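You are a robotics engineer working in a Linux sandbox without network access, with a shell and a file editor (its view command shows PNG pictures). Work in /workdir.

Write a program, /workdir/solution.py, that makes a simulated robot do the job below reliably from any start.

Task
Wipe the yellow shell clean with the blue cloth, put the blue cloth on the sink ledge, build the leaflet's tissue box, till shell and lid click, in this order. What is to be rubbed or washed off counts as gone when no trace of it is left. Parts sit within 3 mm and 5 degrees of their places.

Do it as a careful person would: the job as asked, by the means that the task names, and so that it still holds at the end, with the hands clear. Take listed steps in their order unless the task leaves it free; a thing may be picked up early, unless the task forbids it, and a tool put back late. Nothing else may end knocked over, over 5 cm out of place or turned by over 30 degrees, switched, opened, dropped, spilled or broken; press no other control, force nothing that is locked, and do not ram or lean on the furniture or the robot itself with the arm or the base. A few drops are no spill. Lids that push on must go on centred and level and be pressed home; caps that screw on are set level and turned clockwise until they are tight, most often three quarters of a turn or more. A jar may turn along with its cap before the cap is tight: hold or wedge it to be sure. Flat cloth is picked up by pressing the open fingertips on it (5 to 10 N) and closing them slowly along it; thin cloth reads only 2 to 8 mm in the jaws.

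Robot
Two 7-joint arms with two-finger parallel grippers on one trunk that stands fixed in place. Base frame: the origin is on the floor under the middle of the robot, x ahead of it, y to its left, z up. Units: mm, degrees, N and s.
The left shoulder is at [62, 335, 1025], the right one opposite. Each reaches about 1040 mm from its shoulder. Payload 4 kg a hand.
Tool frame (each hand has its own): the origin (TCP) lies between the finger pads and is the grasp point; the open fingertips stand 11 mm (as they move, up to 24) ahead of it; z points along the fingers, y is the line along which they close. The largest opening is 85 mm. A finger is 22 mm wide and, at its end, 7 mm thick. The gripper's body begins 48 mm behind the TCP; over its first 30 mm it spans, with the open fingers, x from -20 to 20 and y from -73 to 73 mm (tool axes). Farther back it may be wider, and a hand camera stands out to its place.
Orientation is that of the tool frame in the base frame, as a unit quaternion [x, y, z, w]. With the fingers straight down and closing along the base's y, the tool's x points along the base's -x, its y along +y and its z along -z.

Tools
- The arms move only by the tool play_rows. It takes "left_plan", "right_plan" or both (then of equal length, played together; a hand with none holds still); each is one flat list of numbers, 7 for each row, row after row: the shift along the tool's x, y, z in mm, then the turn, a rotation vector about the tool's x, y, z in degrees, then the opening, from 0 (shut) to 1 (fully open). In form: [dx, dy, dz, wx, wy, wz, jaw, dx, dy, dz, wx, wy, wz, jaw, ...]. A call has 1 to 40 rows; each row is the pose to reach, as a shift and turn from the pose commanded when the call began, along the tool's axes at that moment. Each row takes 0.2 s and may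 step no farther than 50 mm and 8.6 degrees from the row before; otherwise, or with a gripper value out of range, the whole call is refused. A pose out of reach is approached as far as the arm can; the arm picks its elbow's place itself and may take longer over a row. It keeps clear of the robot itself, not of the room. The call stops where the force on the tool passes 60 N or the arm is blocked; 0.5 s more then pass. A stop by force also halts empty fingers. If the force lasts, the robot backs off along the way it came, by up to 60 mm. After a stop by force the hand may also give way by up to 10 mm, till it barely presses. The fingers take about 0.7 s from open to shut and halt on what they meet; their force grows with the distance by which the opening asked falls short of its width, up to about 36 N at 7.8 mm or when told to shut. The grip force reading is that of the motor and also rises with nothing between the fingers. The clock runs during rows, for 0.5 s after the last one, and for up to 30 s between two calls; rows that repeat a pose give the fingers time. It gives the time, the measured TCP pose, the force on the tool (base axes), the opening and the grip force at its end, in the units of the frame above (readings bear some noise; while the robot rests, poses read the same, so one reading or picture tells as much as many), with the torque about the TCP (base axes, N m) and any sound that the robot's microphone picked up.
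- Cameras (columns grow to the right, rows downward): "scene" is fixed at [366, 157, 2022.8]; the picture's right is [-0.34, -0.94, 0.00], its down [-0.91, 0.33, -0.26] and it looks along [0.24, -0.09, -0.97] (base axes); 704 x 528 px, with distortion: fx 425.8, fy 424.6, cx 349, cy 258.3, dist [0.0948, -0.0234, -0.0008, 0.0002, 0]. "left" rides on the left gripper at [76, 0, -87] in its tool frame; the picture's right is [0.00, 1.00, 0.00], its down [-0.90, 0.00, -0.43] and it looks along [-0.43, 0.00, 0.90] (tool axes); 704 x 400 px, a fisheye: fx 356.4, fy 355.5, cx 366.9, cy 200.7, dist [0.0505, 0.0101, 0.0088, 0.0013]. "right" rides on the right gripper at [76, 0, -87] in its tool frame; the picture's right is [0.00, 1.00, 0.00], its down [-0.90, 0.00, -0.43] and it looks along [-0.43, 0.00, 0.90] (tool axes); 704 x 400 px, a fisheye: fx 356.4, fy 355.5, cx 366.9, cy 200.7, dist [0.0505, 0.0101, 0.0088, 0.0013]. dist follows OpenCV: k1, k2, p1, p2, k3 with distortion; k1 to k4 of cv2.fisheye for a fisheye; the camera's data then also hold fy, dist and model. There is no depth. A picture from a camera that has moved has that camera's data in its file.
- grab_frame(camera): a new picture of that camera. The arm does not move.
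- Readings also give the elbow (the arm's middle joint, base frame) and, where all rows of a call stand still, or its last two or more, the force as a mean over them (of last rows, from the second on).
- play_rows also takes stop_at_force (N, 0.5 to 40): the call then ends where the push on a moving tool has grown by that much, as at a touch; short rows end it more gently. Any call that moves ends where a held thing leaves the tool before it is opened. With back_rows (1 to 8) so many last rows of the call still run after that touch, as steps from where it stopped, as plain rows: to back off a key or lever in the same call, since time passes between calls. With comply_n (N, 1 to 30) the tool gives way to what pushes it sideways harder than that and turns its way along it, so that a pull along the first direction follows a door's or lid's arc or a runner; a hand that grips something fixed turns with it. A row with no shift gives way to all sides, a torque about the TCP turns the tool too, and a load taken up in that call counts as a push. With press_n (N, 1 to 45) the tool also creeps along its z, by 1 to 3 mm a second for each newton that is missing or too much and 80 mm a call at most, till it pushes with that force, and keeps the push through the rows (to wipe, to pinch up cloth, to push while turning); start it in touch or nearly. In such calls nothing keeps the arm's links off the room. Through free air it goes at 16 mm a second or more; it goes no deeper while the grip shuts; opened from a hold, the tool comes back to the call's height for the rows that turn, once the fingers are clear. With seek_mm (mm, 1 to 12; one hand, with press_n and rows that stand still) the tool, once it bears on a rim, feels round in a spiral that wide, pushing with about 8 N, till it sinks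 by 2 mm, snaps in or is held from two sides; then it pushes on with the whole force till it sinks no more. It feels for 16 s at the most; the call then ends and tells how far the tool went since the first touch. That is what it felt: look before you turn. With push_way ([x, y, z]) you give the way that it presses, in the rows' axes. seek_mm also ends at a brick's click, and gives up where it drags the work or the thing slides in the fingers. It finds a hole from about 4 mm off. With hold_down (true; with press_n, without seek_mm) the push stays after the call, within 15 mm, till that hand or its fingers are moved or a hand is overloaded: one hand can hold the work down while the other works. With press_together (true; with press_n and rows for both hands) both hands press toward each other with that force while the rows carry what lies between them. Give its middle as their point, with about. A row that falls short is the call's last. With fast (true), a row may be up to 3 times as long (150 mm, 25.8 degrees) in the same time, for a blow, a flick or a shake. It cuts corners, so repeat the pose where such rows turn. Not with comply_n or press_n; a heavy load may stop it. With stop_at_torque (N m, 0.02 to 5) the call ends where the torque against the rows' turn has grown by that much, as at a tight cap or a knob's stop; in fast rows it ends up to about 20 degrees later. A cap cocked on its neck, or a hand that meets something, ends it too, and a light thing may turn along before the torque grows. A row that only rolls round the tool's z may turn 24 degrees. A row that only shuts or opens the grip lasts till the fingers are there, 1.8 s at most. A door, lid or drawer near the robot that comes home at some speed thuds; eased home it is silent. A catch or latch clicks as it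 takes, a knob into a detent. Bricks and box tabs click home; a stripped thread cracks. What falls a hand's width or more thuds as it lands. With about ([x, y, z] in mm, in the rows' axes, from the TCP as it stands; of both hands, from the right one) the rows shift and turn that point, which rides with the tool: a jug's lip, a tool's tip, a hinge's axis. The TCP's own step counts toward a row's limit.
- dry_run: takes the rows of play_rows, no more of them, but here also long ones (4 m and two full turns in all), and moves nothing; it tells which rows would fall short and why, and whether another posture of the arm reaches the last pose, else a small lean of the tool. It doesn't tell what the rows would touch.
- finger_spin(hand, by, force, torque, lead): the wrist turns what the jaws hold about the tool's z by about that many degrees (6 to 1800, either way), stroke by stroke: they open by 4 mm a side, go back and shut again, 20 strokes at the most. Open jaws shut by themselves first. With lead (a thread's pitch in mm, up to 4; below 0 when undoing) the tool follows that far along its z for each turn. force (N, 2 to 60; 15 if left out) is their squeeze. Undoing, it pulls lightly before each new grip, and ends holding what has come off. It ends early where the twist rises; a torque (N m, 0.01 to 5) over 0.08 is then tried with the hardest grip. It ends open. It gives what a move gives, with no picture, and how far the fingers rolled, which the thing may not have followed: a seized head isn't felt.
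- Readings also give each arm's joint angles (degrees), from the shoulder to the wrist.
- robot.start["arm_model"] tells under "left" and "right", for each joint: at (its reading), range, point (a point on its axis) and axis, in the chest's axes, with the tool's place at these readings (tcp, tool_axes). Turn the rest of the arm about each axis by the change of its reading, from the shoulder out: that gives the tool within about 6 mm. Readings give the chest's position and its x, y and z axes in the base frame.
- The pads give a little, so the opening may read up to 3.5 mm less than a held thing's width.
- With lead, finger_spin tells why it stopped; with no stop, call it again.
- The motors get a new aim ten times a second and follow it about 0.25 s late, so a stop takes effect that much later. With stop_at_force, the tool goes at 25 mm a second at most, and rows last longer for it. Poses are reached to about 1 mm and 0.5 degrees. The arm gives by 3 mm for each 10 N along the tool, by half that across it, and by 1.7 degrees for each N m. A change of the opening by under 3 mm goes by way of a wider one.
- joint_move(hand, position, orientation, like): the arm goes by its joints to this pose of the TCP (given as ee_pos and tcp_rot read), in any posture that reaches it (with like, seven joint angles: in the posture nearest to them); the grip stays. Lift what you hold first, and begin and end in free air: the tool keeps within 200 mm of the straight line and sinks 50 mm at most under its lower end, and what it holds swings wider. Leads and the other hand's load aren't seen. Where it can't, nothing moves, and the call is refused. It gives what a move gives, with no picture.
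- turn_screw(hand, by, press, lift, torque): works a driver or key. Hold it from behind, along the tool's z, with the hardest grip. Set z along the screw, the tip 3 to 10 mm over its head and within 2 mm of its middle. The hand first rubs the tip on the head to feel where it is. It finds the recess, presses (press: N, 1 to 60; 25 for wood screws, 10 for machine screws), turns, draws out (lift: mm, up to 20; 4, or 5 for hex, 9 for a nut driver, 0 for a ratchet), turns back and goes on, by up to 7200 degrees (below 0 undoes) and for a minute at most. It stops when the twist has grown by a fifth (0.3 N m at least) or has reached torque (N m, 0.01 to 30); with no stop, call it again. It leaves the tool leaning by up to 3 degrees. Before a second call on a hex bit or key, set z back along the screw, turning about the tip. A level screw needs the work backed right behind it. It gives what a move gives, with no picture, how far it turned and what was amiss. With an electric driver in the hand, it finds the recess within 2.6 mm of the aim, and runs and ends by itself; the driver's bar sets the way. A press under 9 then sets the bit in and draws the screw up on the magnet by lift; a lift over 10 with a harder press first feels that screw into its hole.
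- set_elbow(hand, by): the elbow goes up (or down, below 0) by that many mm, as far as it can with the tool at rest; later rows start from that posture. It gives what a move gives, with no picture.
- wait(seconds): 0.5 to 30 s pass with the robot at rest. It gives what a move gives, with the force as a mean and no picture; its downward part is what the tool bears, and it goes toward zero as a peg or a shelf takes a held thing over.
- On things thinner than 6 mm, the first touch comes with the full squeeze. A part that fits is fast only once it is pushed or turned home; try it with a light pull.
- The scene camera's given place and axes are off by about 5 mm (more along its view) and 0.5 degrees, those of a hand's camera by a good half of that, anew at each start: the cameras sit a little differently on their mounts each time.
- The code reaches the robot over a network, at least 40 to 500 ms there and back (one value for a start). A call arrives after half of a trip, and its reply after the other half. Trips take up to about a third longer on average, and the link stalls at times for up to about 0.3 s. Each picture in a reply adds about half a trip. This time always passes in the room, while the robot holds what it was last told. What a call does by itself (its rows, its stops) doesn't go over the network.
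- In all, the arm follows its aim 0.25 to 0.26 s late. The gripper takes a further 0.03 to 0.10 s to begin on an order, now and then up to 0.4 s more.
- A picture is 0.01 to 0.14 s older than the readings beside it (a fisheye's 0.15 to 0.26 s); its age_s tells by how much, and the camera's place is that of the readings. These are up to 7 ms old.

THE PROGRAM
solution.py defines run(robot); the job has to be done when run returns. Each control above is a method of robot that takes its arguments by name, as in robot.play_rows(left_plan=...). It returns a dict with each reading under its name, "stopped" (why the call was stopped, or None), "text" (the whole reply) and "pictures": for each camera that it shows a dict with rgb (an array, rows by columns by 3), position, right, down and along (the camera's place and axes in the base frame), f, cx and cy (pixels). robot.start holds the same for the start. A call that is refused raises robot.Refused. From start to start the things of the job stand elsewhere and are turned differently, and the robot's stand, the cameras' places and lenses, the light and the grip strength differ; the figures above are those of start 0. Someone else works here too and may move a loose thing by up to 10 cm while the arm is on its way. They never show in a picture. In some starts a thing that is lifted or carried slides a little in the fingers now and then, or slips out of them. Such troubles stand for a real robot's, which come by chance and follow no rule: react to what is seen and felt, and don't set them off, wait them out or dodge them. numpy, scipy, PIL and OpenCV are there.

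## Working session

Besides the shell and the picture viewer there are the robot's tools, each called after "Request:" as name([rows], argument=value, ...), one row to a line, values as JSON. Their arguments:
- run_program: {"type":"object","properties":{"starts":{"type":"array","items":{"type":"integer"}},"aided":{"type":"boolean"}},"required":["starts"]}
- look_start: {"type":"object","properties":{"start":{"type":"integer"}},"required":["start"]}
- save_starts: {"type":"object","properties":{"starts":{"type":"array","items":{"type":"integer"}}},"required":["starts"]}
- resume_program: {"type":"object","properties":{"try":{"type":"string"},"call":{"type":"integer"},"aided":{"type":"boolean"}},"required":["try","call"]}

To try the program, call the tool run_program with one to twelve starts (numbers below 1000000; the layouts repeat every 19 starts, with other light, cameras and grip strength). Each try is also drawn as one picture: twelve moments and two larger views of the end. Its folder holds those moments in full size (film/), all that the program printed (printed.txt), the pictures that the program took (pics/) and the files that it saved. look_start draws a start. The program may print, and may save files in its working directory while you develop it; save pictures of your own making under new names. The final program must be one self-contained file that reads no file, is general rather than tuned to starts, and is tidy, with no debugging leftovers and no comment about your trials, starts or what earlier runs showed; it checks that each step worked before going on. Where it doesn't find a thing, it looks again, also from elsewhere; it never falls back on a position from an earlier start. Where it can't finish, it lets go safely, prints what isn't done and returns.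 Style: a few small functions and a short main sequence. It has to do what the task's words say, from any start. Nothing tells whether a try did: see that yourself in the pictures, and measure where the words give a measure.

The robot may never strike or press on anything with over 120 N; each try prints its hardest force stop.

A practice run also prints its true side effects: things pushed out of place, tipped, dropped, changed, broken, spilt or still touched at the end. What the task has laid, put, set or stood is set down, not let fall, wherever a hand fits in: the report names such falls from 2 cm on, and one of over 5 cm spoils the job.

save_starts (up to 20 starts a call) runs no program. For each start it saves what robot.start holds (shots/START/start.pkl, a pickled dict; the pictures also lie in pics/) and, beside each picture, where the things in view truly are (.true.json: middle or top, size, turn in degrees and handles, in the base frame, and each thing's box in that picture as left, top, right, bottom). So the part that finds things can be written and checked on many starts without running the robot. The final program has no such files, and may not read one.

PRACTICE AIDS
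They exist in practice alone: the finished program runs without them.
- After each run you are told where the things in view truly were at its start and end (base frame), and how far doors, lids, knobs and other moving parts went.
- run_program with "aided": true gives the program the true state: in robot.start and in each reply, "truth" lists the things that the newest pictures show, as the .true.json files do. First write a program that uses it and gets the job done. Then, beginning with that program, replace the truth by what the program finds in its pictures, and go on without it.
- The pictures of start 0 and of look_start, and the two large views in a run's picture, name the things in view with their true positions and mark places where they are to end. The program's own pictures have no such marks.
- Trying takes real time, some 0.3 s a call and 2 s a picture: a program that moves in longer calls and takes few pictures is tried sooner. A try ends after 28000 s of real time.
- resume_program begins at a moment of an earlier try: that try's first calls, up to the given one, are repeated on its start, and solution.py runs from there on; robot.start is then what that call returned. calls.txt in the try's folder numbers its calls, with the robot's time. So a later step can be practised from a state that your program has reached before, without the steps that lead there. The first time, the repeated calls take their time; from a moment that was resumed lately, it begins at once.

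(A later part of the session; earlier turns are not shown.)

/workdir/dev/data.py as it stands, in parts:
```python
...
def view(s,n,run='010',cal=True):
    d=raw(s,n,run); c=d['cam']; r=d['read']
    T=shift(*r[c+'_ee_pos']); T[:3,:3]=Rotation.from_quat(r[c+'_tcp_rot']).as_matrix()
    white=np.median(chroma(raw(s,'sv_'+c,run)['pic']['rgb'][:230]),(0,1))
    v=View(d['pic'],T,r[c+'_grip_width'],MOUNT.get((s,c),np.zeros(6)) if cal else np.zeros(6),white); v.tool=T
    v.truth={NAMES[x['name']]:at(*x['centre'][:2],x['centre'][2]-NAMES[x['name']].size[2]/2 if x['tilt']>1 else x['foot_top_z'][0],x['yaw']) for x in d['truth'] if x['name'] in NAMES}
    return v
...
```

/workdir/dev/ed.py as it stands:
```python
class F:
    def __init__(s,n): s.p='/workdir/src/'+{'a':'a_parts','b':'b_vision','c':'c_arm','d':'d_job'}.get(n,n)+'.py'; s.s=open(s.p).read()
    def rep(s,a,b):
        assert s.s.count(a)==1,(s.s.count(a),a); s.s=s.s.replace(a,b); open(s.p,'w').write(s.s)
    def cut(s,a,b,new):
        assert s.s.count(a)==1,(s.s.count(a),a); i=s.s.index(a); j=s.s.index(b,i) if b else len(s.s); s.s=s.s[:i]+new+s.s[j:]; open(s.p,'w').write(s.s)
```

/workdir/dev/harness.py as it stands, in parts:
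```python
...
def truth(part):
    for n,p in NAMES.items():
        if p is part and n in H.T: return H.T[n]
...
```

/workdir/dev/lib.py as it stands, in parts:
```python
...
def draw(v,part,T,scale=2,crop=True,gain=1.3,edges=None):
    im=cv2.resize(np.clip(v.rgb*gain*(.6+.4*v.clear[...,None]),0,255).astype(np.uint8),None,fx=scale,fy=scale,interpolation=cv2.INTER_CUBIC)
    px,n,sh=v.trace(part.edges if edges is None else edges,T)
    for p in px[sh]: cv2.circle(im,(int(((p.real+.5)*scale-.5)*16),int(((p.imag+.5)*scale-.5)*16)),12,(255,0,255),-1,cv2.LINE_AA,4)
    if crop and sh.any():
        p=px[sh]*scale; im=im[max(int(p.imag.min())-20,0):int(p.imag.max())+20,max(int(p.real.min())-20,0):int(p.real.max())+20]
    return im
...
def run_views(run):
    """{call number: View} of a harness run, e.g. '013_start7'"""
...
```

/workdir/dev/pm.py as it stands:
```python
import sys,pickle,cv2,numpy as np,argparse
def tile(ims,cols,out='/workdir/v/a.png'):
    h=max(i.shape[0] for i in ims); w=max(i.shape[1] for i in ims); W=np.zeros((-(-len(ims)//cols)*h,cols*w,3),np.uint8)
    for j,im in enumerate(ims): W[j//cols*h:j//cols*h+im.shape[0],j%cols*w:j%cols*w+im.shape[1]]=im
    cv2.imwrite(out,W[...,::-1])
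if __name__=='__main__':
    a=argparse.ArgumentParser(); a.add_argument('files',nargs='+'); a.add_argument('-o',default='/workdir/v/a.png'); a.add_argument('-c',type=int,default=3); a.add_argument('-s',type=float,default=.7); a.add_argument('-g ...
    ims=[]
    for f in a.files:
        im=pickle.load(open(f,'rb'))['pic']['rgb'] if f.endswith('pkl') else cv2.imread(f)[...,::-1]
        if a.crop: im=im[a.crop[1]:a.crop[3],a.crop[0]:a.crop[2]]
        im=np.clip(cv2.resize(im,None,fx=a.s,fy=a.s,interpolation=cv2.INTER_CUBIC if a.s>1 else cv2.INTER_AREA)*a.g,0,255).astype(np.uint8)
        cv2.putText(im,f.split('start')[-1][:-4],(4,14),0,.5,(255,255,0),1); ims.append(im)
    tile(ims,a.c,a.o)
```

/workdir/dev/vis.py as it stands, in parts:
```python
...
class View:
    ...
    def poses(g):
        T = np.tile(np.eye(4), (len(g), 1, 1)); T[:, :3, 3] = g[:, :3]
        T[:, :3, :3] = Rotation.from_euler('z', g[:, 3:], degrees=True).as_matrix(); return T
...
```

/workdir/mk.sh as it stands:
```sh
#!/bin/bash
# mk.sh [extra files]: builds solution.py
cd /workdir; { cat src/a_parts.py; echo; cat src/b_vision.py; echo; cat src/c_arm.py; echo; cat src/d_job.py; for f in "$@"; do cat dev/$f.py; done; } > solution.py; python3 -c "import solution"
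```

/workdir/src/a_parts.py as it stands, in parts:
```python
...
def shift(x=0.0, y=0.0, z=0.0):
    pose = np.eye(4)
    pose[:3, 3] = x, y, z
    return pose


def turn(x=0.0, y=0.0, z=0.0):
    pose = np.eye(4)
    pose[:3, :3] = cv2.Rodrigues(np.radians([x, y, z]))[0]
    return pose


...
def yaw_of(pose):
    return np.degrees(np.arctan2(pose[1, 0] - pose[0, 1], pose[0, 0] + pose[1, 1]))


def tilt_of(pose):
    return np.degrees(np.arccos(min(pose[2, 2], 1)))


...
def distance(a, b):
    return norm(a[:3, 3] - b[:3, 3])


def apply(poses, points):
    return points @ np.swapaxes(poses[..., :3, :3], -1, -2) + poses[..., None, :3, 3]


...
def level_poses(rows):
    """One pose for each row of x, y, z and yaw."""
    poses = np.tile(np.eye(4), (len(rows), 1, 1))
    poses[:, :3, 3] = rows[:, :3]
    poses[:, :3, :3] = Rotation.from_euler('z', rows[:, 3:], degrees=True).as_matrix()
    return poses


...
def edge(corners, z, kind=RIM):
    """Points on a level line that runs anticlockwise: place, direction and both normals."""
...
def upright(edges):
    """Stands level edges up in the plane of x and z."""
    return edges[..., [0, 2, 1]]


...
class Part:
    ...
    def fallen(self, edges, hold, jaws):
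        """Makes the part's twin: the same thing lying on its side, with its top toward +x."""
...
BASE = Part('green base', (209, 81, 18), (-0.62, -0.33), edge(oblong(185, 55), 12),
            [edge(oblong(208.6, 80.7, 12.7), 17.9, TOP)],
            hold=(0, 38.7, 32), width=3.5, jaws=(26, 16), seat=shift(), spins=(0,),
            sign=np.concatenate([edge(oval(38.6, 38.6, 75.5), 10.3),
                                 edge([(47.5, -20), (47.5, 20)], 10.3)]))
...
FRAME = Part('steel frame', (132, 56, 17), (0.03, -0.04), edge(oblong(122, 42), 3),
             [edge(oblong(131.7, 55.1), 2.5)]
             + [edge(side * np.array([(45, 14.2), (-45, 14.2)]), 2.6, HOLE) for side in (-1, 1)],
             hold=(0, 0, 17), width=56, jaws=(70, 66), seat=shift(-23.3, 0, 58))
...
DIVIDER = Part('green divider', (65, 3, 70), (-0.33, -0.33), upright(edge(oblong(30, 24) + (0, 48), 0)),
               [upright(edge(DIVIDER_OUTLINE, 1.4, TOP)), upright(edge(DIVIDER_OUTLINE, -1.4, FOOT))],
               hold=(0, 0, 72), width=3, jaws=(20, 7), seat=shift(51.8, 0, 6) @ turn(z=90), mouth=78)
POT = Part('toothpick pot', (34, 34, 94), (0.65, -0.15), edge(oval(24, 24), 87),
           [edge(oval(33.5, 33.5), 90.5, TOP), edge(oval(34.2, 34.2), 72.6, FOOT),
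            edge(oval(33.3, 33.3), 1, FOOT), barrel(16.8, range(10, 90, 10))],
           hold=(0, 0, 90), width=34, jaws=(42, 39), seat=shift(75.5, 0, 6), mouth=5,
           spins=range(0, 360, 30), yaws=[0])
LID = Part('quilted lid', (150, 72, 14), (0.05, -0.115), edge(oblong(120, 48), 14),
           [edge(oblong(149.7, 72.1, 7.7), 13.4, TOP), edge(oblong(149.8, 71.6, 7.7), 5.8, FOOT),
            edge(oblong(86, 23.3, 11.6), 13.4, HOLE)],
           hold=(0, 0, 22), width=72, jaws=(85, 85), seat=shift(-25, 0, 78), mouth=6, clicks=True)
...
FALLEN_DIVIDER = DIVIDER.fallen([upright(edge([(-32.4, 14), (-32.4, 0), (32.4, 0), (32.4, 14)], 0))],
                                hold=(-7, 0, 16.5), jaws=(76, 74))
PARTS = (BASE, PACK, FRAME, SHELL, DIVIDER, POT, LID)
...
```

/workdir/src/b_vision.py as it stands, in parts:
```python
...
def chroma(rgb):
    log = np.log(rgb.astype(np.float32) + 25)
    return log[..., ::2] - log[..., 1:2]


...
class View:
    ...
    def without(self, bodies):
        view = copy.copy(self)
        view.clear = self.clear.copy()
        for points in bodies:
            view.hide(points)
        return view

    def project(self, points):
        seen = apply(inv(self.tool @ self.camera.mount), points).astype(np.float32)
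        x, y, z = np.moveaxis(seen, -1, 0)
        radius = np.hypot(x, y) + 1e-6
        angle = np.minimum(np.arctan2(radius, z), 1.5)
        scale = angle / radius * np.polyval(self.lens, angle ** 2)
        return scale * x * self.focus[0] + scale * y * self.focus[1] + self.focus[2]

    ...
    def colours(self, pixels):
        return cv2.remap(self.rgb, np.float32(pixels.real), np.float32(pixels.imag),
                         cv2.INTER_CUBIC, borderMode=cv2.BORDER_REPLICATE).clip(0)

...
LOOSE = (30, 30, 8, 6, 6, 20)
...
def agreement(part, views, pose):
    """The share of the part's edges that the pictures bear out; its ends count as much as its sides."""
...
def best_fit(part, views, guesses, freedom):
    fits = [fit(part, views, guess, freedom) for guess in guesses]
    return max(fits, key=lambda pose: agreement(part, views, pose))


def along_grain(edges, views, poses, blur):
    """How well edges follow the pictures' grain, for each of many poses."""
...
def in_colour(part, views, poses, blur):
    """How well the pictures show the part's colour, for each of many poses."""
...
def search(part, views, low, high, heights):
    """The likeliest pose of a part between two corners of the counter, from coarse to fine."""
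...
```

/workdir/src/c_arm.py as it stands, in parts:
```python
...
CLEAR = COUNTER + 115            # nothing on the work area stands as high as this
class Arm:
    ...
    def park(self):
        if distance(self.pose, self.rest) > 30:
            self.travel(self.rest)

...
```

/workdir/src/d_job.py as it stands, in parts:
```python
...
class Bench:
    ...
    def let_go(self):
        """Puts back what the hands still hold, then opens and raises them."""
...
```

```bash
cd /workdir/dev && cat > u9.py <<'E'
from lib import *
V=run_views('020_start21'); ims=[]
for ns in ((200,203),(206,209)):
    vs=[V[max(k for k in V if k<=n)] for n in ns]; mid=np.array([519,157]); p=FALLEN_DIVIDER
    T=search(p,vs,mid-200,mid+200,[850,858,872,886,856]); print(T[:3,3].round(1),yaw_of(T),tilt_of(T),agreement(p,vs,T))
    G=[shift(500,164,862)@turn(z=y)@turn(y=t) for y in (90,-90) for t in (-20,20)]
    B=best_fit(p,vs,G,LOOSE); print(' seeded',B[:3,3].round(1),yaw_of(B),tilt_of(B),agreement(p,vs,B))
    for v in vs:
        im=draw(v,p,B,2,False); c=v.project(B[None,:3,3])[0]*2; x,y=int(np.clip(c.real,160,1240)),int(np.clip(c.imag,130,670)); ims.append(im[y-130:y+130,x-160:x+160])
tile(ims,4)
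E
python3 u9.py
```

```text
[409.3  59.4 844.1] -89.77820606188261 3.98425569414272 0.48483421854572695
 seeded [500.2 164.6 862.4] -87.79860514261595 20.9421106293863 0.9318391920595535
[578.1  65.1 862.5] 88.62572313985753 2.4928670443215433 0.6647827113878217
 seeded [500.4 164.5 863.1] -87.68515432476562 21.061774863820325 0.9204467514322717
```

View /workdir/v/a.png

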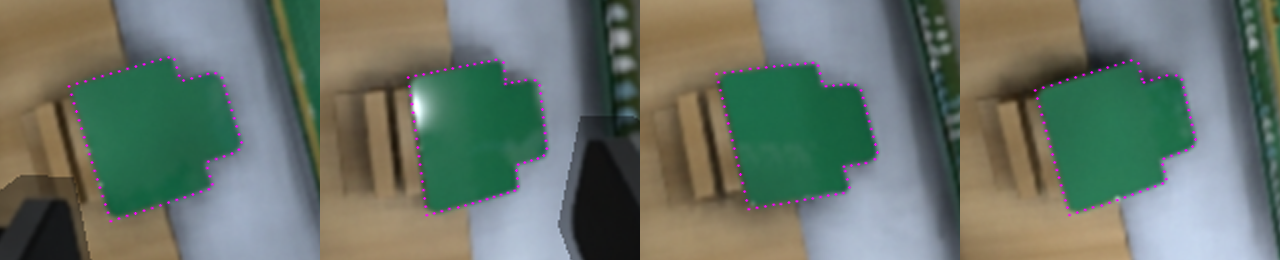

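```bash
cd /workdir/dev && python3 - <<'E'
from ed import F
a=F('a'); b=F('b'); d=F('d')
b.cut("    for blur, keep, spread in","def oriented","""    for blur, cell, keep, spread in ((5, (9, 9, 1, 8), 200, 4), (3, (12, 12, 1, 15), 60, 2), (2, (25, 25, 20, 45), 6, 0)):
        colour = in_colour(part, views, level_poses(rows), blur)
        rows, colour = (a[np.argsort(-colour)[:15000]] for a in (rows, colour))
        rows = rows[np.argsort(-along_grain(edges, views, level_poses(rows), blur) * np.sqrt(colour))]
        rows = rows[np.sort(np.unique(rows // cell, axis=0, return_index=True)[1])[:keep]]
        if spread:
            rows = np.repeat(rows, 30, 0) + dice.normal(size=(30 * keep, 4)) * spread * [1, 1, 0, 0.8]
    slants = (-18, 0, 18) if part is FALLEN_DIVIDER else (0,)
    return best_fit(part, views, [pose @ turn(y=slant) for pose in level_poses(rows) for slant in slants], LOOSE)


""")
a.rep("def fallen(self, edges, hold, jaws):","def fallen(self, colour, edges, hold, jaws):")
a.rep("(height, width, depth), self.colour,","(height, width, depth), colour,")
a.rep("POT.fallen([],","POT.fallen(POT.colour, [],")
a.rep("DIVIDER.fallen([upright(edge([(-32.4, 14), (-32.4, 0), (32.4, 0), (32.4, 14)], 0))],\n                                hold=(-7, 0, 16.5)","DIVIDER.fallen(BASE.colour,\n                                [upright(edge([(-32.4, 14), (-32.4, 0), (32.4, 0), (32.4, 14)], 0))],\n                                hold=(-7, 0, 15)")
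d.rep("""            pose = search(shape, views, near - reach""","""            if shape is FALLEN_DIVIDER:
                views = [view.without([apply(self.poses[BASE], BASE.body)]) for view in views]
            pose = search(shape, views, near - reach""")
d.rep("shift(self.low[0] + 130, 0, CLEAR + 65)","shift(min(self.low[0] + 220, 690), 0, CLEAR + 55)")
E
cat > u9.py <<'E'
from lib import *
import re
for run in ('019_start22','019_start27','020_start21','020_start22','020_start27','018_start24'):
    V=run_views(run); ns=sorted(V); k=0
    for l in open('../runs/'+run+'/log.txt'):
        m=re.search(r'#(\d+) += spot divider',l)
        if m and float(l.split()[0])>150:
            k+=1
            if k>3: break
            i=max(k for k in range(len(ns)) if ns[k]<=int(m[1])); vs=[V[n] for n in ns[i-1:i+1]]; x=vs[0].things['green divider']; p=FALLEN_DIVIDER
            mid=np.mean([v.tool[:2,3] for v in vs],0)+(70,0); vs=[v.without([apply(v.poses[BASE],BASE.body)]) for v in vs]
            t=time.time(); T=search(p,vs,mid-200,mid+200,[850,858,872,886,856]); c=chroma(vs[0].colours(vs[0].project(apply(T,p.patch[:,0]))[None])).mean((0,1))-vs[0].camera.white
            print(run,m[1],(T[:3,3]-x['centre']).round(),'tilt %.0f/%d ag %.2f'%(tilt_of(T),x['tilt'],agreement(p,vs,T)),c.round(2),'%.1fs'%(time.time()-t))
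E
python3 u9.py
cat > u10.py <<'E'
from lib import *
from multiprocessing import Pool
def f(run):
    V=run_views(run); ns=sorted(V); last=V[[n for n in ns if n>50][0]]; vs=[V[n] for n in ns[1:5]]; out=[]
    W={v.side:v.camera.white for v in (V[n] for n in ns[5:16])}; M={v.side:v.camera.mount for v in (V[n] for n in ns[5:60])}
    for v in vs: v.camera.white=W[v.side]; v.camera.mount=M.get(v.side,v.camera.mount)
    x=vs[0].things['blue cloth']['centre']; low=np.array(x[:2])+(-57,125)
    for p in PARTS:
        T0=vs[-1].truth[p]; mid,span=(vs[-1].truth[LID][:2,3],170) if p is DIVIDER else (low+(240,400),np.array([240,480]))
        T=search(p,vs,mid-span,mid+span,[850,850+(22 if p in(FRAME,LID) else 8)]); out.append('%.0f/%.2f'%(distance(T,T0),agreement(p,vs,T)))
    return run[-2:]+' '+' '.join(out)
print(*Pool(4).map(f,['015_start%d'%s for s in range(20,32)]),sep='\n')
E
OMP_NUM_THREADS=1 python3 u10.py
```

```text
019_start22 147 [-0.  1. -1.] tilt 24/112 ag 0.93 [-0.66 -0.34] 2.5s
019_start22 153 [ 0.  1. -1.] tilt 22/112 ag 0.93 [-0.77 -0.36] 2.4s
019_start27 169 [-0.  0. -2.] tilt 13/77 ag 0.92 [-0.67 -0.35] 2.4s
020_start21 203 [ 0.  1. -1.] tilt 21/110 ag 0.93 [-0.63 -0.33] 2.4s
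020_start21 209 [ 0.  0. -0.] tilt 21/110 ag 0.92 [-0.76 -0.38] 2.2s
020_start21 223 [ 1.  1. -0.] tilt 21/110 ag 0.92 [-0.77 -0.39] 2.3s
020_start22 160 [-1.  0. -2.] tilt 11/78 ag 0.93 [-0.67 -0.35] 2.3s
020_start27 139 [ 0.  1. -2.] tilt 10/77 ag 0.90 [-0.53 -0.29] 2.0s
020_start27 174 [168.  37. 886.] tilt 19/90 ag 0.44 [-0.18 -0.17] 2.3s
020_start27 180 [160.  40. 861.] tilt 5/90 ag 0.60 [-0.11 -0.23] 2.1s
018_start24 215 [ 351. 1328.  862.] tilt 18/90 ag 0.82 [-0.36 -0.37] 2.0s
018_start24 221 [ 454. 1460.  884.] tilt 14/90 ag 0.50 [-0.11  0.01] 2.0s
018_start24 235 [ 645. 1778.  875.] tilt 1/90 ag 0.57 [-0.27 -0.29] 1.8s
20 1/0.97 2/0.84 1/0.78 0/0.73 3/0.81 2/0.84 1/0.84
21 2/0.96 1/0.93 1/0.95 0/0.80 1/0.96 1/0.89 2/0.91
22 0/0.98 1/0.98 2/0.87 1/0.74 2/0.93 1/0.92 1/0.93
23 1/0.95 1/0.94 3/0.86 1/0.74 1/0.91 2/0.88 2/0.94
24 1/0.97 1/0.95 3/0.91 0/0.75 2/0.90 1/0.91 1/0.94
25 2/0.96 1/0.96 4/0.87 3/0.74 3/0.74 4/0.83 1/0.93
26 1/0.96 1/0.91 1/0.86 1/0.70 3/0.85 1/0.88 1/0.93
27 0/0.97 2/0.97 1/0.84 1/0.77 2/0.95 2/0.89 1/0.93
28 1/0.97 1/0.97 1/0.83 1/0.84 2/0.87 1/0.88 1/0.90
29 1/0.98 2/0.95 2/0.92 1/0.81 3/0.93 3/0.86 2/0.94
30 0/0.96 1/0.95 2/0.93 2/0.77 2/0.88 3/0.86 1/0.93
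31 2/0.97 2/0.96 2/0.92 1/0.80 3/0.87 1/0.92 2/0.94
```

```bash
cd /workdir/dev && python3 - <<'E'
from ed import F
d=F('d')
d.rep("if share < (0.68 if part is DIVIDER else 0.5):","if share < {DIVIDER: 0.62, FALLEN_DIVIDER: 0.75}.get(shape, 0.5):")
d.cut("    bench.let_go()\n    for arm in bench.arms:",None,"""    with contextlib.suppress(Setback, robot.Refused):
        bench.let_go()
        for arm in bench.arms:
            arm.park()
""")
E
cd .. && ./mk.sh harness
cat > sm.sh <<'E'
#!/bin/bash
# sm.sh RUN : setbacks, slides, moved things and end offsets of each start
for d in /workdir/runs/$1_start*; do echo "== ${d##*start} $(grep -h END $d/log.txt | sed 's/.*END//; s/true off seat//; s/tilt 0//; s/yaw -\?0//; s/  */ /g; s/ \]/]/g; s/\[ /[/g' | tr -d '\n' | sed 's/  */ /g')"
grep -h '!!\|~SLID\|~stop\|Traceback\|= marks\|pop\|take_cloth' $d/log.txt | sed 's/  */ /g; s/ w \[.*//' | cut -c1-${2:-110}; done
E
chmod +x sm.sh
```

```text
(no output)
```

Request:
run_program(starts=[32,33,34,35,36,37,38,39,40,41,42,43], aided=true)

```text
start 32: the program ran to its end; ended at 820 s after 475 calls; force stops 0; side effects: none; picture: runs/021_start32/film.png
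truly, at the start (base frame, mm): blue cloth middle [544.0, -403.0, 856.0], its own corners [[495.0, -290.0, 851.0], [497.0, -308.0, 860.0], [511.0, -293.0, 857.0], [509.0, -298.0, 855.0]], 27% lying open; yellow shell middle [539.0, 66.0, 889.0], turned 88.0 degrees; sink ledge top [537.0, -435.0, 850.0], turned -90.0 degrees; green box base middle [705.0, 62.0, 859.0], turned 43.0 degrees; slim tissue pack middle [804.0, 308.0, 881.0], turned 118.0 degrees; steel press frame middle [542.0, 465.0, 880.0], turned -90.0 degrees; green divider middle [596.0, 338.0, 894.0], turned -90.0 degrees; toothpick pot middle [709.0, -119.0, 897.0], turned -28.0 degrees; quilted lid middle [640.0, 465.0, 879.0], turned -90.0 degrees
truly, at the end (base frame, mm): blue cloth middle [541.0, -426.0, 867.0], its own corners [[496.0, -356.0, 869.0], [495.0, -383.0, 891.0], [508.0, -363.0, 879.0], [505.0, -368.0, 880.0]], 16% lying open; yellow shell middle [622.0, 25.0, 895.0], turned 120.0 degrees; sink ledge top [537.0, -435.0, 850.0], turned -90.0 degrees; green box base middle [622.0, 25.0, 859.0], turned 120.0 degrees; slim tissue pack middle [635.0, 4.0, 882.0], turned 120.0 degrees; steel press frame middle [635.0, 1.0, 916.0], turned 120.0 degrees; green divider middle [596.0, 69.0, 891.0], turned -60.0 degrees; toothpick pot middle [585.0, 90.0, 903.0], turned 62.0 degrees; quilted lid middle [635.0, 3.0, 935.0], turned 120.0 degrees; pine parts board middle [641.0, 430.0, 861.0], turned -90.0 degrees
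truly, parts that move: towel dispenser cover turns from 0 (shut) to 80 (open) degrees: 0 at the start, 0 to 0 on the way, 0 at the end; soap pump slides from 0 (shut) to 14 (open) mm: -0 at the start, -0 to -0 on the way, -0 at the end

start 33: the program ran to its end; ended at 767 s after 436 calls; force stops 0; side effects: none; picture: runs/021_start33/film.png
truly, at the start (base frame, mm): blue cloth middle [444.0, -553.0, 856.0], its own corners [[395.0, -440.0, 851.0], [397.0, -458.0, 860.0], [411.0, -443.0, 857.0], [409.0, -448.0, 855.0]], 27% lying open; yellow shell middle [514.0, -117.0, 889.0], turned 100.0 degrees; sink ledge top [437.0, -585.0, 850.0], turned -90.0 degrees; green box base middle [690.0, -37.0, 859.0], turned 111.0 degrees; slim tissue pack middle [675.0, 143.0, 882.0], turned 17.0 degrees; steel press frame middle [440.0, 315.0, 880.0], turned -90.0 degrees; green divider middle [495.0, 188.0, 894.0], turned -90.0 degrees; toothpick pot middle [474.0, -346.0, 897.0], turned -176.0 degrees; quilted lid middle [538.0, 315.0, 879.0], turned -90.0 degrees; pine parts board middle [540.0, 280.0, 861.0], turned -90.0 degrees
truly, at the end (base frame, mm): blue cloth middle [447.0, -572.0, 868.0], its own corners [[402.0, -501.0, 862.0], [405.0, -520.0, 885.0], [419.0, -505.0, 875.0], [412.0, -509.0, 874.0]], 16% lying open; yellow shell middle [526.0, -169.0, 895.0], turned -15.0 degrees; sink ledge top [437.0, -585.0, 850.0], turned -90.0 degrees; green box base middle [526.0, -169.0, 859.0], turned -15.0 degrees; slim tissue pack middle [503.0, -163.0, 882.0], turned -15.0 degrees; steel press frame middle [501.0, -163.0, 916.0], turned -15.0 degrees; green divider middle [576.0, -182.0, 891.0], turned -15.0 degrees; toothpick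 pot middle [598.0, -188.0, 903.0], turned 168.0 degrees; quilted lid middle [501.0, -162.0, 935.0], turned -15.0 degrees; pine parts board middle [540.0, 280.0, 861.0], turned -90.0 degrees; sink plug middle [710.0, 480.0, 873.0], turned -90.0 degrees
truly, parts that move: towel dispenser cover turns from 0 (shut) to 80 (open) degrees: 0 at the start, 0 to 0 on the way, 0 at the end; soap pump slides from 0 (shut) to 14 (open) mm: -0 at the start, -0 to -0 on the way, -0 at the end

start 34: the program ran to its end; ended at 939 s after 535 calls; force stops 0; side effects: none; picture: runs/021_start34/film.png
truly, at the start (base frame, mm): blue cloth middle [394.0, -503.0, 856.0], its own corners [[345.0, -390.0, 851.0], [347.0, -408.0, 860.0], [361.0, -393.0, 857.0], [359.0, -398.0, 855.0]], 27% lying open; yellow shell middle [667.0, -236.0, 889.0], turned 72.0 degrees; sink ledge top [387.0, -535.0, 850.0], turned -90.0 degrees; green box base middle [486.0, -109.0, 859.0], turned 114.0 degrees; slim tissue pack middle [510.0, 130.0, 876.0], turned 77.0 degrees; steel press frame middle [410.0, 390.0, 880.0], turned -90.0 degrees; green divider middle [465.0, 263.0, 894.0], turned -90.0 degrees; toothpick pot middle [496.0, -298.0, 897.0], turned -155.0 degrees; quilted lid middle [508.0, 390.0, 879.0], turned -90.0 degrees; pine parts board middle [510.0, 355.0, 861.0], turned -90.0 degrees
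truly, at the end (base frame, mm): blue cloth middle [392.0, -518.0, 867.0], its own corners [[345.0, -446.0, 856.0], [351.0, -463.0, 876.0], [363.0, -451.0, 865.0], [354.0, -456.0, 862.0]], 16% lying open; yellow shell middle [487.0, -108.0, 895.0], turned 114.0 degrees; sink ledge top [387.0, -535.0, 850.0], turned -90.0 degrees; green box base middle [487.0, -108.0, 859.0], turned 114.0 degrees; slim tissue pack middle [495.0, -129.0, 882.0], turned 113.0 degrees; steel press frame middle [495.0, -129.0, 916.0], turned 114.0 degrees; green divider middle [465.0, -60.0, 891.0], turned -66.0 degrees; toothpick pot middle [456.0, -38.0, 903.0], turned -62.0 degrees; quilted lid middle [497.0, -131.0, 935.0], turned 114.0 degrees; pine parts board middle [510.0, 355.0, 861.0], turned -90.0 degrees; sink plug middle [660.0, 530.0, 873.0], turned -90.0 degrees; sponge middle [705.0, 395.0, 866.0]
truly, parts that move: soap pump slides from 0 (shut) to 14 (open) mm: -0 at the start, -0 to -0 on the way, -0 at the end; left top drawer slides from 0 (shut) to 400 (open) mm: 0 at the start, 0 to 0 on the way, 0 at the end
yellow shell: it is not where it was; trying again
tissue pack: the fingers met something; trying again
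tissue pack: the fingers met something; trying again

start 35: the program ran to its end; ended at 807 s after 468 calls; force stops 0; side effects: none; picture: runs/021_start35/film.png
truly, at the start (base frame, mm): blue cloth middle [444.0, -353.0, 856.0], its own corners [[395.0, -240.0, 851.0], [397.0, -258.0, 860.0], [411.0, -243.0, 857.0], [409.0, -248.0, 855.0]], 27% lying open; yellow shell middle [566.0, -107.0, 889.0], turned 85.0 degrees; sink ledge top [437.0, -385.0, 850.0], turned -90.0 degrees; green box base middle [617.0, 170.0, 859.0], turned 142.0 degrees; slim tissue pack middle [646.0, 536.0, 884.0], turned -85.0 degrees; steel press frame middle [447.0, 518.0, 880.0], turned -85.0 degrees; green divider middle [513.0, 397.0, 894.0], turned -85.0 degrees; toothpick pot middle [435.0, 104.0, 897.0], turned -118.0 degrees; quilted lid middle [544.0, 527.0, 879.0], turned -85.0 degrees
truly, at the end (base frame, mm): blue cloth middle [446.0, -412.0, 863.0], its own corners [[395.0, -314.0, 856.0], [396.0, -334.0, 862.0], [411.0, -318.0, 861.0], [404.0, -324.0, 858.0]], 22% lying open; yellow shell middle [619.0, 170.0, 895.0], turned 142.0 degrees; sink ledge top [437.0, -385.0, 850.0], turned -90.0 degrees; green box base middle [619.0, 170.0, 859.0], turned 142.0 degrees; slim tissue pack middle [638.0, 156.0, 882.0], turned 141.0 degrees; steel press frame middle [638.0, 156.0, 916.0], turned 141.0 degrees; green divider middle [578.0, 203.0, 891.0], turned -39.0 degrees; toothpick pot middle [559.0, 218.0, 903.0], turned -61.0 degrees; quilted lid middle [638.0, 155.0, 935.0], turned 142.0 degrees; pine parts board middle [549.0, 493.0, 861.0], turned -85.0 degrees
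truly, parts that move: towel dispenser cover turns from 0 (shut) to 80 (open) degrees: 0 at the start, 0 to 0 on the way, 0 at the end; soap pump slides from 0 (shut) to 14 (open) mm: -0 at the start, -0 to -0 on the way, -0 at the end

start 36: the program ran to its end; ended at 1041 s after 617 calls; force stops 0; side effects: none; picture: runs/021_start36/film.png
truly, at the start (base frame, mm): blue cloth middle [494.0, -503.0, 856.0], its own corners [[445.0, -390.0, 851.0], [447.0, -408.0, 860.0], [461.0, -393.0, 857.0], [459.0, -398.0, 855.0]], 27% lying open; yellow shell middle [589.0, -219.0, 889.0], turned 90.0 degrees; sink ledge top [487.0, -535.0, 850.0], turned -90.0 degrees; green box base middle [602.0, 24.0, 859.0], turned -83.0 degrees; slim tissue pack middle [721.0, 233.0, 884.0], turned -12.0 degrees; steel press frame middle [510.0, 390.0, 880.0], turned -90.0 degrees; green divider middle [565.0, 263.0, 894.0], turned -90.0 degrees; toothpick pot middle [696.0, -182.0, 897.0], turned -131.0 degrees; quilted lid middle [608.0, 390.0, 879.0], turned -90.0 degrees
truly, at the end (base frame, mm): blue cloth middle [498.0, -528.0, 869.0], its own corners [[457.0, -453.0, 856.0], [462.0, -472.0, 881.0], [477.0, -461.0, 868.0], [467.0, -463.0, 867.0]], 16% lying open; yellow shell middle [572.0, 14.0, 895.0], turned 120.0 degrees; sink ledge top [487.0, -535.0, 850.0], turned -90.0 degrees; green box base middle [572.0, 14.0, 859.0], turned 120.0 degrees; slim tissue pack middle [584.0, -7.0, 882.0], turned -60.0 degrees; steel press frame middle [584.0, -7.0, 916.0], turned 120.0 degrees; green divider middle [546.0, 59.0, 891.0], turned -60.0 degrees; toothpick pot middle [534.0, 78.0, 903.0], turned -23.0 degrees; quilted lid middle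 [584.0, -8.0, 935.0], turned 120.0 degrees; pine parts board middle [610.0, 354.0, 861.0], turned -90.0 degrees
truly, parts that move: towel dispenser cover turns from 0 (shut) to 80 (open) degrees: 0 at the start, 0 to 0 on the way, 0 at the end; soap pump slides from 0 (shut) to 14 (open) mm: -0 at the start, -0 to -0 on the way, -0 at the end; left top drawer slides from 0 (shut) to 400 (open) mm: 0 at the start, 0 to 0 on the way, 0 at the end
yellow shell: it is not where it was; trying again
steel frame: it slipped out of the fingers; trying again
green divider: it is not where it was; trying again
green divider: it slipped out of the fingers; trying again

start 37: the program ran to its end; ended at 672 s after 382 calls; force stops 0; side effects: none; picture: runs/021_start37/film.png
truly, at the start (base frame, mm): blue cloth middle [544.0, -353.0, 856.0], its own corners [[495.0, -240.0, 851.0], [497.0, -258.0, 860.0], [511.0, -243.0, 857.0], [509.0, -248.0, 855.0]], 27% lying open; yellow shell middle [627.0, -132.0, 889.0], turned -7.0 degrees; sink ledge top [537.0, -385.0, 850.0], turned -90.0 degrees; green box base middle [685.0, -3.0, 859.0], turned 12.0 degrees; slim tissue pack middle [798.0, 267.0, 876.0], turned -29.0 degrees; steel press frame middle [560.0, 540.0, 880.0], turned -90.0 degrees; green divider middle [615.0, 413.0, 894.0], turned -90.0 degrees; toothpick pot middle [681.0, 172.0, 897.0], turned -151.0 degrees; quilted lid middle [658.0, 540.0, 879.0], turned -90.0 degrees
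truly, at the end (base frame, mm): blue cloth middle [544.0, -378.0, 868.0], its own corners [[509.0, -298.0, 855.0], [506.0, -320.0, 871.0], [521.0, -307.0, 864.0], [517.0, -310.0, 864.0]], 16% lying open; yellow shell middle [625.0, -159.0, 889.0], turned 0.0 degrees; sink ledge top [537.0, -385.0, 850.0], turned -90.0 degrees; green box base middle [623.0, 17.0, 859.0], turned 90.0 degrees; slim tissue pack middle [714.0, 230.0, 876.0], turned -31.0 degrees; steel press frame middle [560.0, 540.0, 880.0], turned -90.0 degrees; green divider middle [615.0, 413.0, 894.0], turned -90.0 degrees; toothpick pot middle [679.0, 168.0, 897.0], turned -154.0 degrees; quilted lid middle [658.0, 540.0, 879.0], turned -90.0 degrees; pine parts board middle [660.0, 505.0, 861.0], turned -90.0 degrees
truly, parts that move: towel dispenser cover turns from 0 (shut) to 80 (open) degrees: 0 at the start, 0 to 0 on the way, 0 at the end; soap pump slides from 0 (shut) to 14 (open) mm: -0 at the start, -0 to -0 on the way, -0 at the end
tissue pack: the grasp missed; trying again
tissue pack: the fingers met something; trying again
tissue pack: the fingers met something; trying again
tissue pack: the fingers met something; trying again
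tissue pack: the fingers met something; trying again
tissue pack: the fingers met something; trying again
tissue pack: the fingers met something; trying again
tissue pack: the fingers met something; trying again
Stopped: the tissue pack could not be handled. Not done: building the box.

start 38: the program ran to its end; ended at 992 s after 510 calls; force stops 0; side effects: none; picture: runs/021_start38/film.png
truly, at the start (base frame, mm): blue cloth middle [544.0, -503.0, 856.0], its own corners [[495.0, -390.0, 851.0], [497.0, -408.0, 860.0], [511.0, -393.0, 857.0], [509.0, -398.0, 855.0]], 27% lying open; yellow shell middle [713.0, -266.0, 889.0], turned -162.0 degrees; sink ledge top [537.0, -535.0, 850.0], turned -90.0 degrees; green box base middle [759.0, -96.0, 859.0], turned 157.0 degrees; slim tissue pack middle [676.0, 114.0, 876.0], turned -15.0 degrees; steel press frame middle [550.0, 381.0, 880.0], turned -89.0 degrees; green divider middle [607.0, 255.0, 894.0], turned -89.0 degrees; toothpick pot middle [555.0, -155.0, 897.0], turned -89.0 degrees; quilted lid middle [648.0, 383.0, 879.0], turned -89.0 degrees; pine parts board middle [650.0, 348.0, 861.0], turned -89.0 degrees
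truly, at the end (base frame, mm): blue cloth middle [542.0, -529.0, 870.0], its own corners [[492.0, -512.0, 851.0], [497.0, -479.0, 875.0], [509.0, -472.0, 858.0], [502.0, -479.0, 855.0]], 15% lying open; yellow shell middle [605.0, -16.0, 895.0], turned -180.0 degrees; sink ledge top [537.0, -535.0, 850.0], turned -90.0 degrees; green box base middle [605.0, -16.0, 859.0], turned -180.0 degrees; slim tissue pack middle [628.0, -17.0, 882.0], turned 0.0 degrees; steel press frame middle [628.0, -17.0, 916.0], turned -180.0 degrees; green divider middle [553.0, -16.0, 891.0], turned -180.0 degrees; toothpick pot middle [529.0, -18.0, 903.0], turned -70.0 degrees; quilted lid middle [630.0, -16.0, 936.0], turned -180.0 degrees; pine parts board middle [650.0, 348.0, 861.0], turned -89.0 degrees
truly, parts that move: towel dispenser cover turns from 0 (shut) to 80 (open) degrees: 0 at the start, 0 to 0 on the way, 0 at the end; tap spout turns from 0 (shut) to 100 (open) degrees: 0 at the start, 0 to 0 on the way, 0 at the end
yellow shell: it is not where it was; trying again
yellow shell: it slipped out of the fingers; trying again
quilted lid: it slipped out of the fingers; trying again

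start 39: the program ran to its end; ended at 886 s after 441 calls; force stops 0; side effects: none; picture: runs/021_start39/film.png
truly, at the start (base frame, mm): blue cloth middle [494.0, -553.0, 856.0], its own corners [[445.0, -440.0, 851.0], [447.0, -458.0, 860.0], [461.0, -443.0, 857.0], [459.0, -448.0, 855.0]], 27% lying open; yellow shell middle [528.0, -256.0, 889.0], turned -101.0 degrees; sink ledge top [487.0, -585.0, 850.0], turned -90.0 degrees; green box base middle [733.0, -303.0, 859.0], turned -91.0 degrees; slim tissue pack middle [711.0, 59.0, 876.0], turned -118.0 degrees; steel press frame middle [510.0, 340.0, 880.0], turned -90.0 degrees; green divider middle [565.0, 213.0, 894.0], turned -90.0 degrees; toothpick pot middle [641.0, -300.0, 897.0], turned -60.0 degrees; quilted lid middle [608.0, 340.0, 879.0], turned -90.0 degrees; pine parts board middle [610.0, 305.0, 861.0], turned -90.0 degrees; tissue box leaflet middle [928.0, 61.0, 983.0], turned -88.0 degrees
truly, at the end (base frame, mm): blue cloth middle [493.0, -569.0, 869.0], its own corners [[453.0, -546.0, 851.0], [448.0, -524.0, 879.0], [457.0, -511.0, 869.0], [452.0, -512.0, 869.0]], 15% lying open; yellow shell middle [557.0, 102.0, 895.0], turned 180.0 degrees; sink ledge top [487.0, -585.0, 850.0], turned -90.0 degrees; green box base middle [557.0, 102.0, 859.0], turned 180.0 degrees; slim tissue pack middle [581.0, 102.0, 882.0], turned 180.0 degrees; steel press frame middle [583.0, 102.0, 916.0], turned 180.0 degrees; green divider middle [505.0, 103.0, 891.0], turned 180.0 degrees; toothpick pot middle [480.0, 103.0, 903.0], turned -11.0 degrees; quilted lid middle [582.0, 102.0, 935.0], turned 180.0 degrees; pine parts board middle [610.0, 305.0, 861.0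], turned -90.0 degrees
truly, parts that move: towel dispenser cover turns from 0 (shut) to 80 (open) degrees: 0 at the start, 0 to 0 on the way, 0 at the end; soap pump slides from 0 (shut) to 14 (open) mm: -0 at the start, -0 to -0 on the way, -0 at the end; left top drawer slides from 0 (shut) to 400 (open) mm: 0 at the start, 0 to 0 on the way, 0 at the end

start 40: the program ran to its end; ended at 855 s after 475 calls; force stops 0; side effects: none; picture: runs/021_start40/film.png
truly, at the start (base frame, mm): blue cloth middle [444.0, -503.0, 856.0], its own corners [[395.0, -390.0, 851.0], [397.0, -408.0, 860.0], [411.0, -393.0, 857.0], [409.0, -398.0, 855.0]], 27% lying open; yellow shell middle [493.0, -199.0, 889.0], turned 94.0 degrees; sink ledge top [437.0, -535.0, 850.0], turned -90.0 degrees; green box base middle [737.0, -251.0, 859.0], turned 64.0 degrees; slim tissue pack middle [535.0, 71.0, 876.0], turned 125.0 degrees; steel press frame middle [447.0, 333.0, 880.0], turned -90.0 degrees; green divider middle [502.0, 206.0, 894.0], turned -90.0 degrees; toothpick pot middle [594.0, -80.0, 897.0], turned -123.0 degrees; quilted lid middle [545.0, 333.0, 879.0], turned -90.0 degrees; pine parts board middle [547.0, 298.0, 861.0], turned -90.0 degrees
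truly, at the end (base frame, mm): blue cloth middle [445.0, -529.0, 867.0], its own corners [[409.0, -447.0, 856.0], [398.0, -467.0, 865.0], [410.0, -456.0, 860.0], [411.0, -458.0, 857.0]], 17% lying open; yellow shell middle [524.0, 28.0, 895.0], turned -150.0 degrees; sink ledge top [437.0, -535.0, 850.0], turned -90.0 degrees; green box base middle [524.0, 28.0, 859.0], turned -150.0 degrees; slim tissue pack middle [545.0, 40.0, 882.0], turned -149.0 degrees; steel press frame middle [547.0, 40.0, 916.0], turned -150.0 degrees; green divider middle [479.0, 2.0, 891.0], turned -150.0 degrees; toothpick pot middle [459.0, -9.0, 903.0], turned -110.0 degrees; quilted lid middle [546.0, 41.0, 935.0], turned -150.0 degrees; pine parts board middle [547.0, 298.0, 861.0], turned -90.0 degrees; sink plug middle [710.0, 530.0, 873.0], turned -90.0 degrees

start 41: the program ran to its end; ended at 805 s after 456 calls; force stops 0; side effects: none; picture: runs/021_start41/film.png
truly, at the start (base frame, mm): blue cloth middle [394.0, -453.0, 856.0], its own corners [[345.0, -340.0, 851.0], [347.0, -358.0, 860.0], [361.0, -343.0, 857.0], [359.0, -348.0, 855.0]], 27% lying open; yellow shell middle [405.0, -165.0, 889.0], turned -72.0 degrees; sink ledge top [387.0, -485.0, 850.0], turned -90.0 degrees; green box base middle [609.0, -106.0, 859.0], turned -6.0 degrees; slim tissue pack middle [614.0, 298.0, 884.0], turned 6.0 degrees; steel press frame middle [410.0, 440.0, 880.0], turned -90.0 degrees; green divider middle [465.0, 313.0, 894.0], turned -90.0 degrees; toothpick pot middle [618.0, -10.0, 897.0], turned -28.0 degrees; quilted lid middle [508.0, 440.0, 879.0], turned -90.0 degrees; pine parts board middle [510.0, 405.0, 861.0], turned -90.0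 degrees
truly, at the end (base frame, mm): blue cloth middle [397.0, -480.0, 870.0], its own corners [[357.0, -407.0, 860.0], [359.0, -427.0, 887.0], [373.0, -413.0, 879.0], [366.0, -417.0, 878.0]], 15% lying open; yellow shell middle [472.0, 21.0, 895.0], turned -90.0 degrees; sink ledge top [387.0, -485.0, 850.0], turned -90.0 degrees; green box base middle [472.0, 21.0, 859.0], turned -90.0 degrees; slim tissue pack middle [472.0, 45.0, 882.0], turned -90.0 degrees; steel press frame middle [472.0, 47.0, 916.0], turned 90.0 degrees; green divider middle [471.0, -31.0, 891.0], turned -90.0 degrees; toothpick pot middle [472.0, -54.0, 903.0], turned 20.0 degrees; quilted lid middle [472.0, 46.0, 935.0], turned 90.0 degrees; pine parts board middle [510.0, 405.0, 861.0], turned -90.0 degrees; sponge middle [705.0, 445.0, 866.0]; sink plug middle [660.0, 580.0, 873.0], turned -90.0 degrees
truly, parts that move: towel dispenser cover turns from 0 (shut) to 80 (open) degrees: 0 at the start, 0 to 0 on the way, 0 at the end; soap pump slides from 0 (shut) to 14 (open) mm: -0 at the start, -0 to -0 on the way, -0 at the end
yellow shell: it is not where it was; trying again

start 42: the program ran to its end; ended at 961 s after 466 calls; force stops 0; side effects: none; picture: runs/021_start42/film.png
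truly, at the start (base frame, mm): blue cloth middle [444.0, -403.0, 856.0], its own corners [[395.0, -290.0, 851.0], [397.0, -308.0, 860.0], [411.0, -293.0, 857.0], [409.0, -298.0, 855.0]], 27% lying open; yellow shell middle [468.0, -139.0, 889.0], turned -83.0 degrees; sink ledge top [437.0, -435.0, 850.0], turned -90.0 degrees; green box base middle [703.0, -44.0, 859.0], turned 174.0 degrees; slim tissue pack middle [518.0, 132.0, 876.0], turned -33.0 degrees; steel press frame middle [449.0, 450.0, 880.0], turned -92.0 degrees; green divider middle [499.0, 321.0, 894.0], turned -92.0 degrees; toothpick pot middle [498.0, 12.0, 897.0], turned -65.0 degrees; quilted lid middle [547.0, 447.0, 879.0], turned -92.0 degrees; pine parts board middle [548.0, 411.0, 861.0], turned -92.0 degrees
truly, at the end (base frame, mm): blue cloth middle [445.0, -423.0, 869.0], its own corners [[401.0, -353.0, 854.0], [398.0, -373.0, 880.0], [410.0, -359.0, 869.0], [406.0, -363.0, 867.0]], 15% lying open; yellow shell middle [688.0, 220.0, 895.0], turned 180.0 degrees; sink ledge top [437.0, -435.0, 850.0], turned -90.0 degrees; green box base middle [688.0, 220.0, 859.0], turned 180.0 degrees; slim tissue pack middle [712.0, 220.0, 882.0], turned 0.0 degrees; steel press frame middle [715.0, 219.0, 916.0], turned 180.0 degrees; green divider middle [636.0, 220.0, 891.0], turned 180.0 degrees; toothpick pot middle [612.0, 220.0, 903.0], turned 15.0 degrees; quilted lid middle [713.0, 219.0, 935.0], turned 180.0 degrees; pine parts board middle [548.0, 412.0, 861.0], turned -92.0 degrees
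truly, parts that move: towel dispenser cover turns from 0 (shut) to 80 (open) degrees: 0 at the start, 0 to 0 on the way, 0 at the end

start 43: the program ran to its end; ended at 845 s after 496 calls; force stops 0; side effects: none; picture: runs/021_start43/film.png
truly, at the start (base frame, mm): blue cloth middle [444.0, -453.0, 856.0], its own corners [[395.0, -340.0, 851.0], [397.0, -358.0, 860.0], [411.0, -343.0, 857.0], [409.0, -348.0, 855.0]], 27% lying open; yellow shell middle [505.0, -138.0, 889.0], turned -42.0 degrees; sink ledge top [437.0, -485.0, 850.0], turned -90.0 degrees; green box base middle [686.0, -136.0, 859.0], turned 90.0 degrees; slim tissue pack middle [582.0, 121.0, 876.0], turned 160.0 degrees; steel press frame middle [460.0, 440.0, 880.0], turned -90.0 degrees; green divider middle [515.0, 313.0, 894.0], turned -90.0 degrees; toothpick pot middle [557.0, 17.0, 897.0], turned -178.0 degrees; quilted lid middle [558.0, 440.0, 879.0], turned -90.0 degrees; pine parts board middle [560.0, 405.0, 861.0], turned -90.0 degrees
truly, at the end (base frame, mm): blue cloth middle [445.0, -480.0, 868.0], its own corners [[398.0, -405.0, 858.0], [403.0, -427.0, 880.0], [418.0, -413.0, 867.0], [408.0, -417.0, 866.0]], 16% lying open; yellow shell middle [467.0, -83.0, 895.0], turned -90.0 degrees; sink ledge top [437.0, -485.0, 850.0], turned -90.0 degrees; green box base middle [467.0, -83.0, 859.0], turned -90.0 degrees; slim tissue pack middle [468.0, -60.0, 882.0], turned 90.0 degrees; steel press frame middle [467.0, -58.0, 916.0], turned 90.0 degrees; green divider middle [467.0, -135.0, 891.0], turned -90.0 degrees; toothpick pot middle [468.0, -159.0, 903.0], turned -57.0 degrees; quilted lid middle [467.0, -58.0, 935.0], turned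 90.0 degrees; pine parts board middle [560.0, 405.0, 861.0], turned -90.0 degrees
truly, parts that move: soap pump slides from 0 (shut) to 14 (open) mm: -0 at the start, -0 to -0 on the way, -0 at the end
yellow shell: it is not where it was; trying again
```

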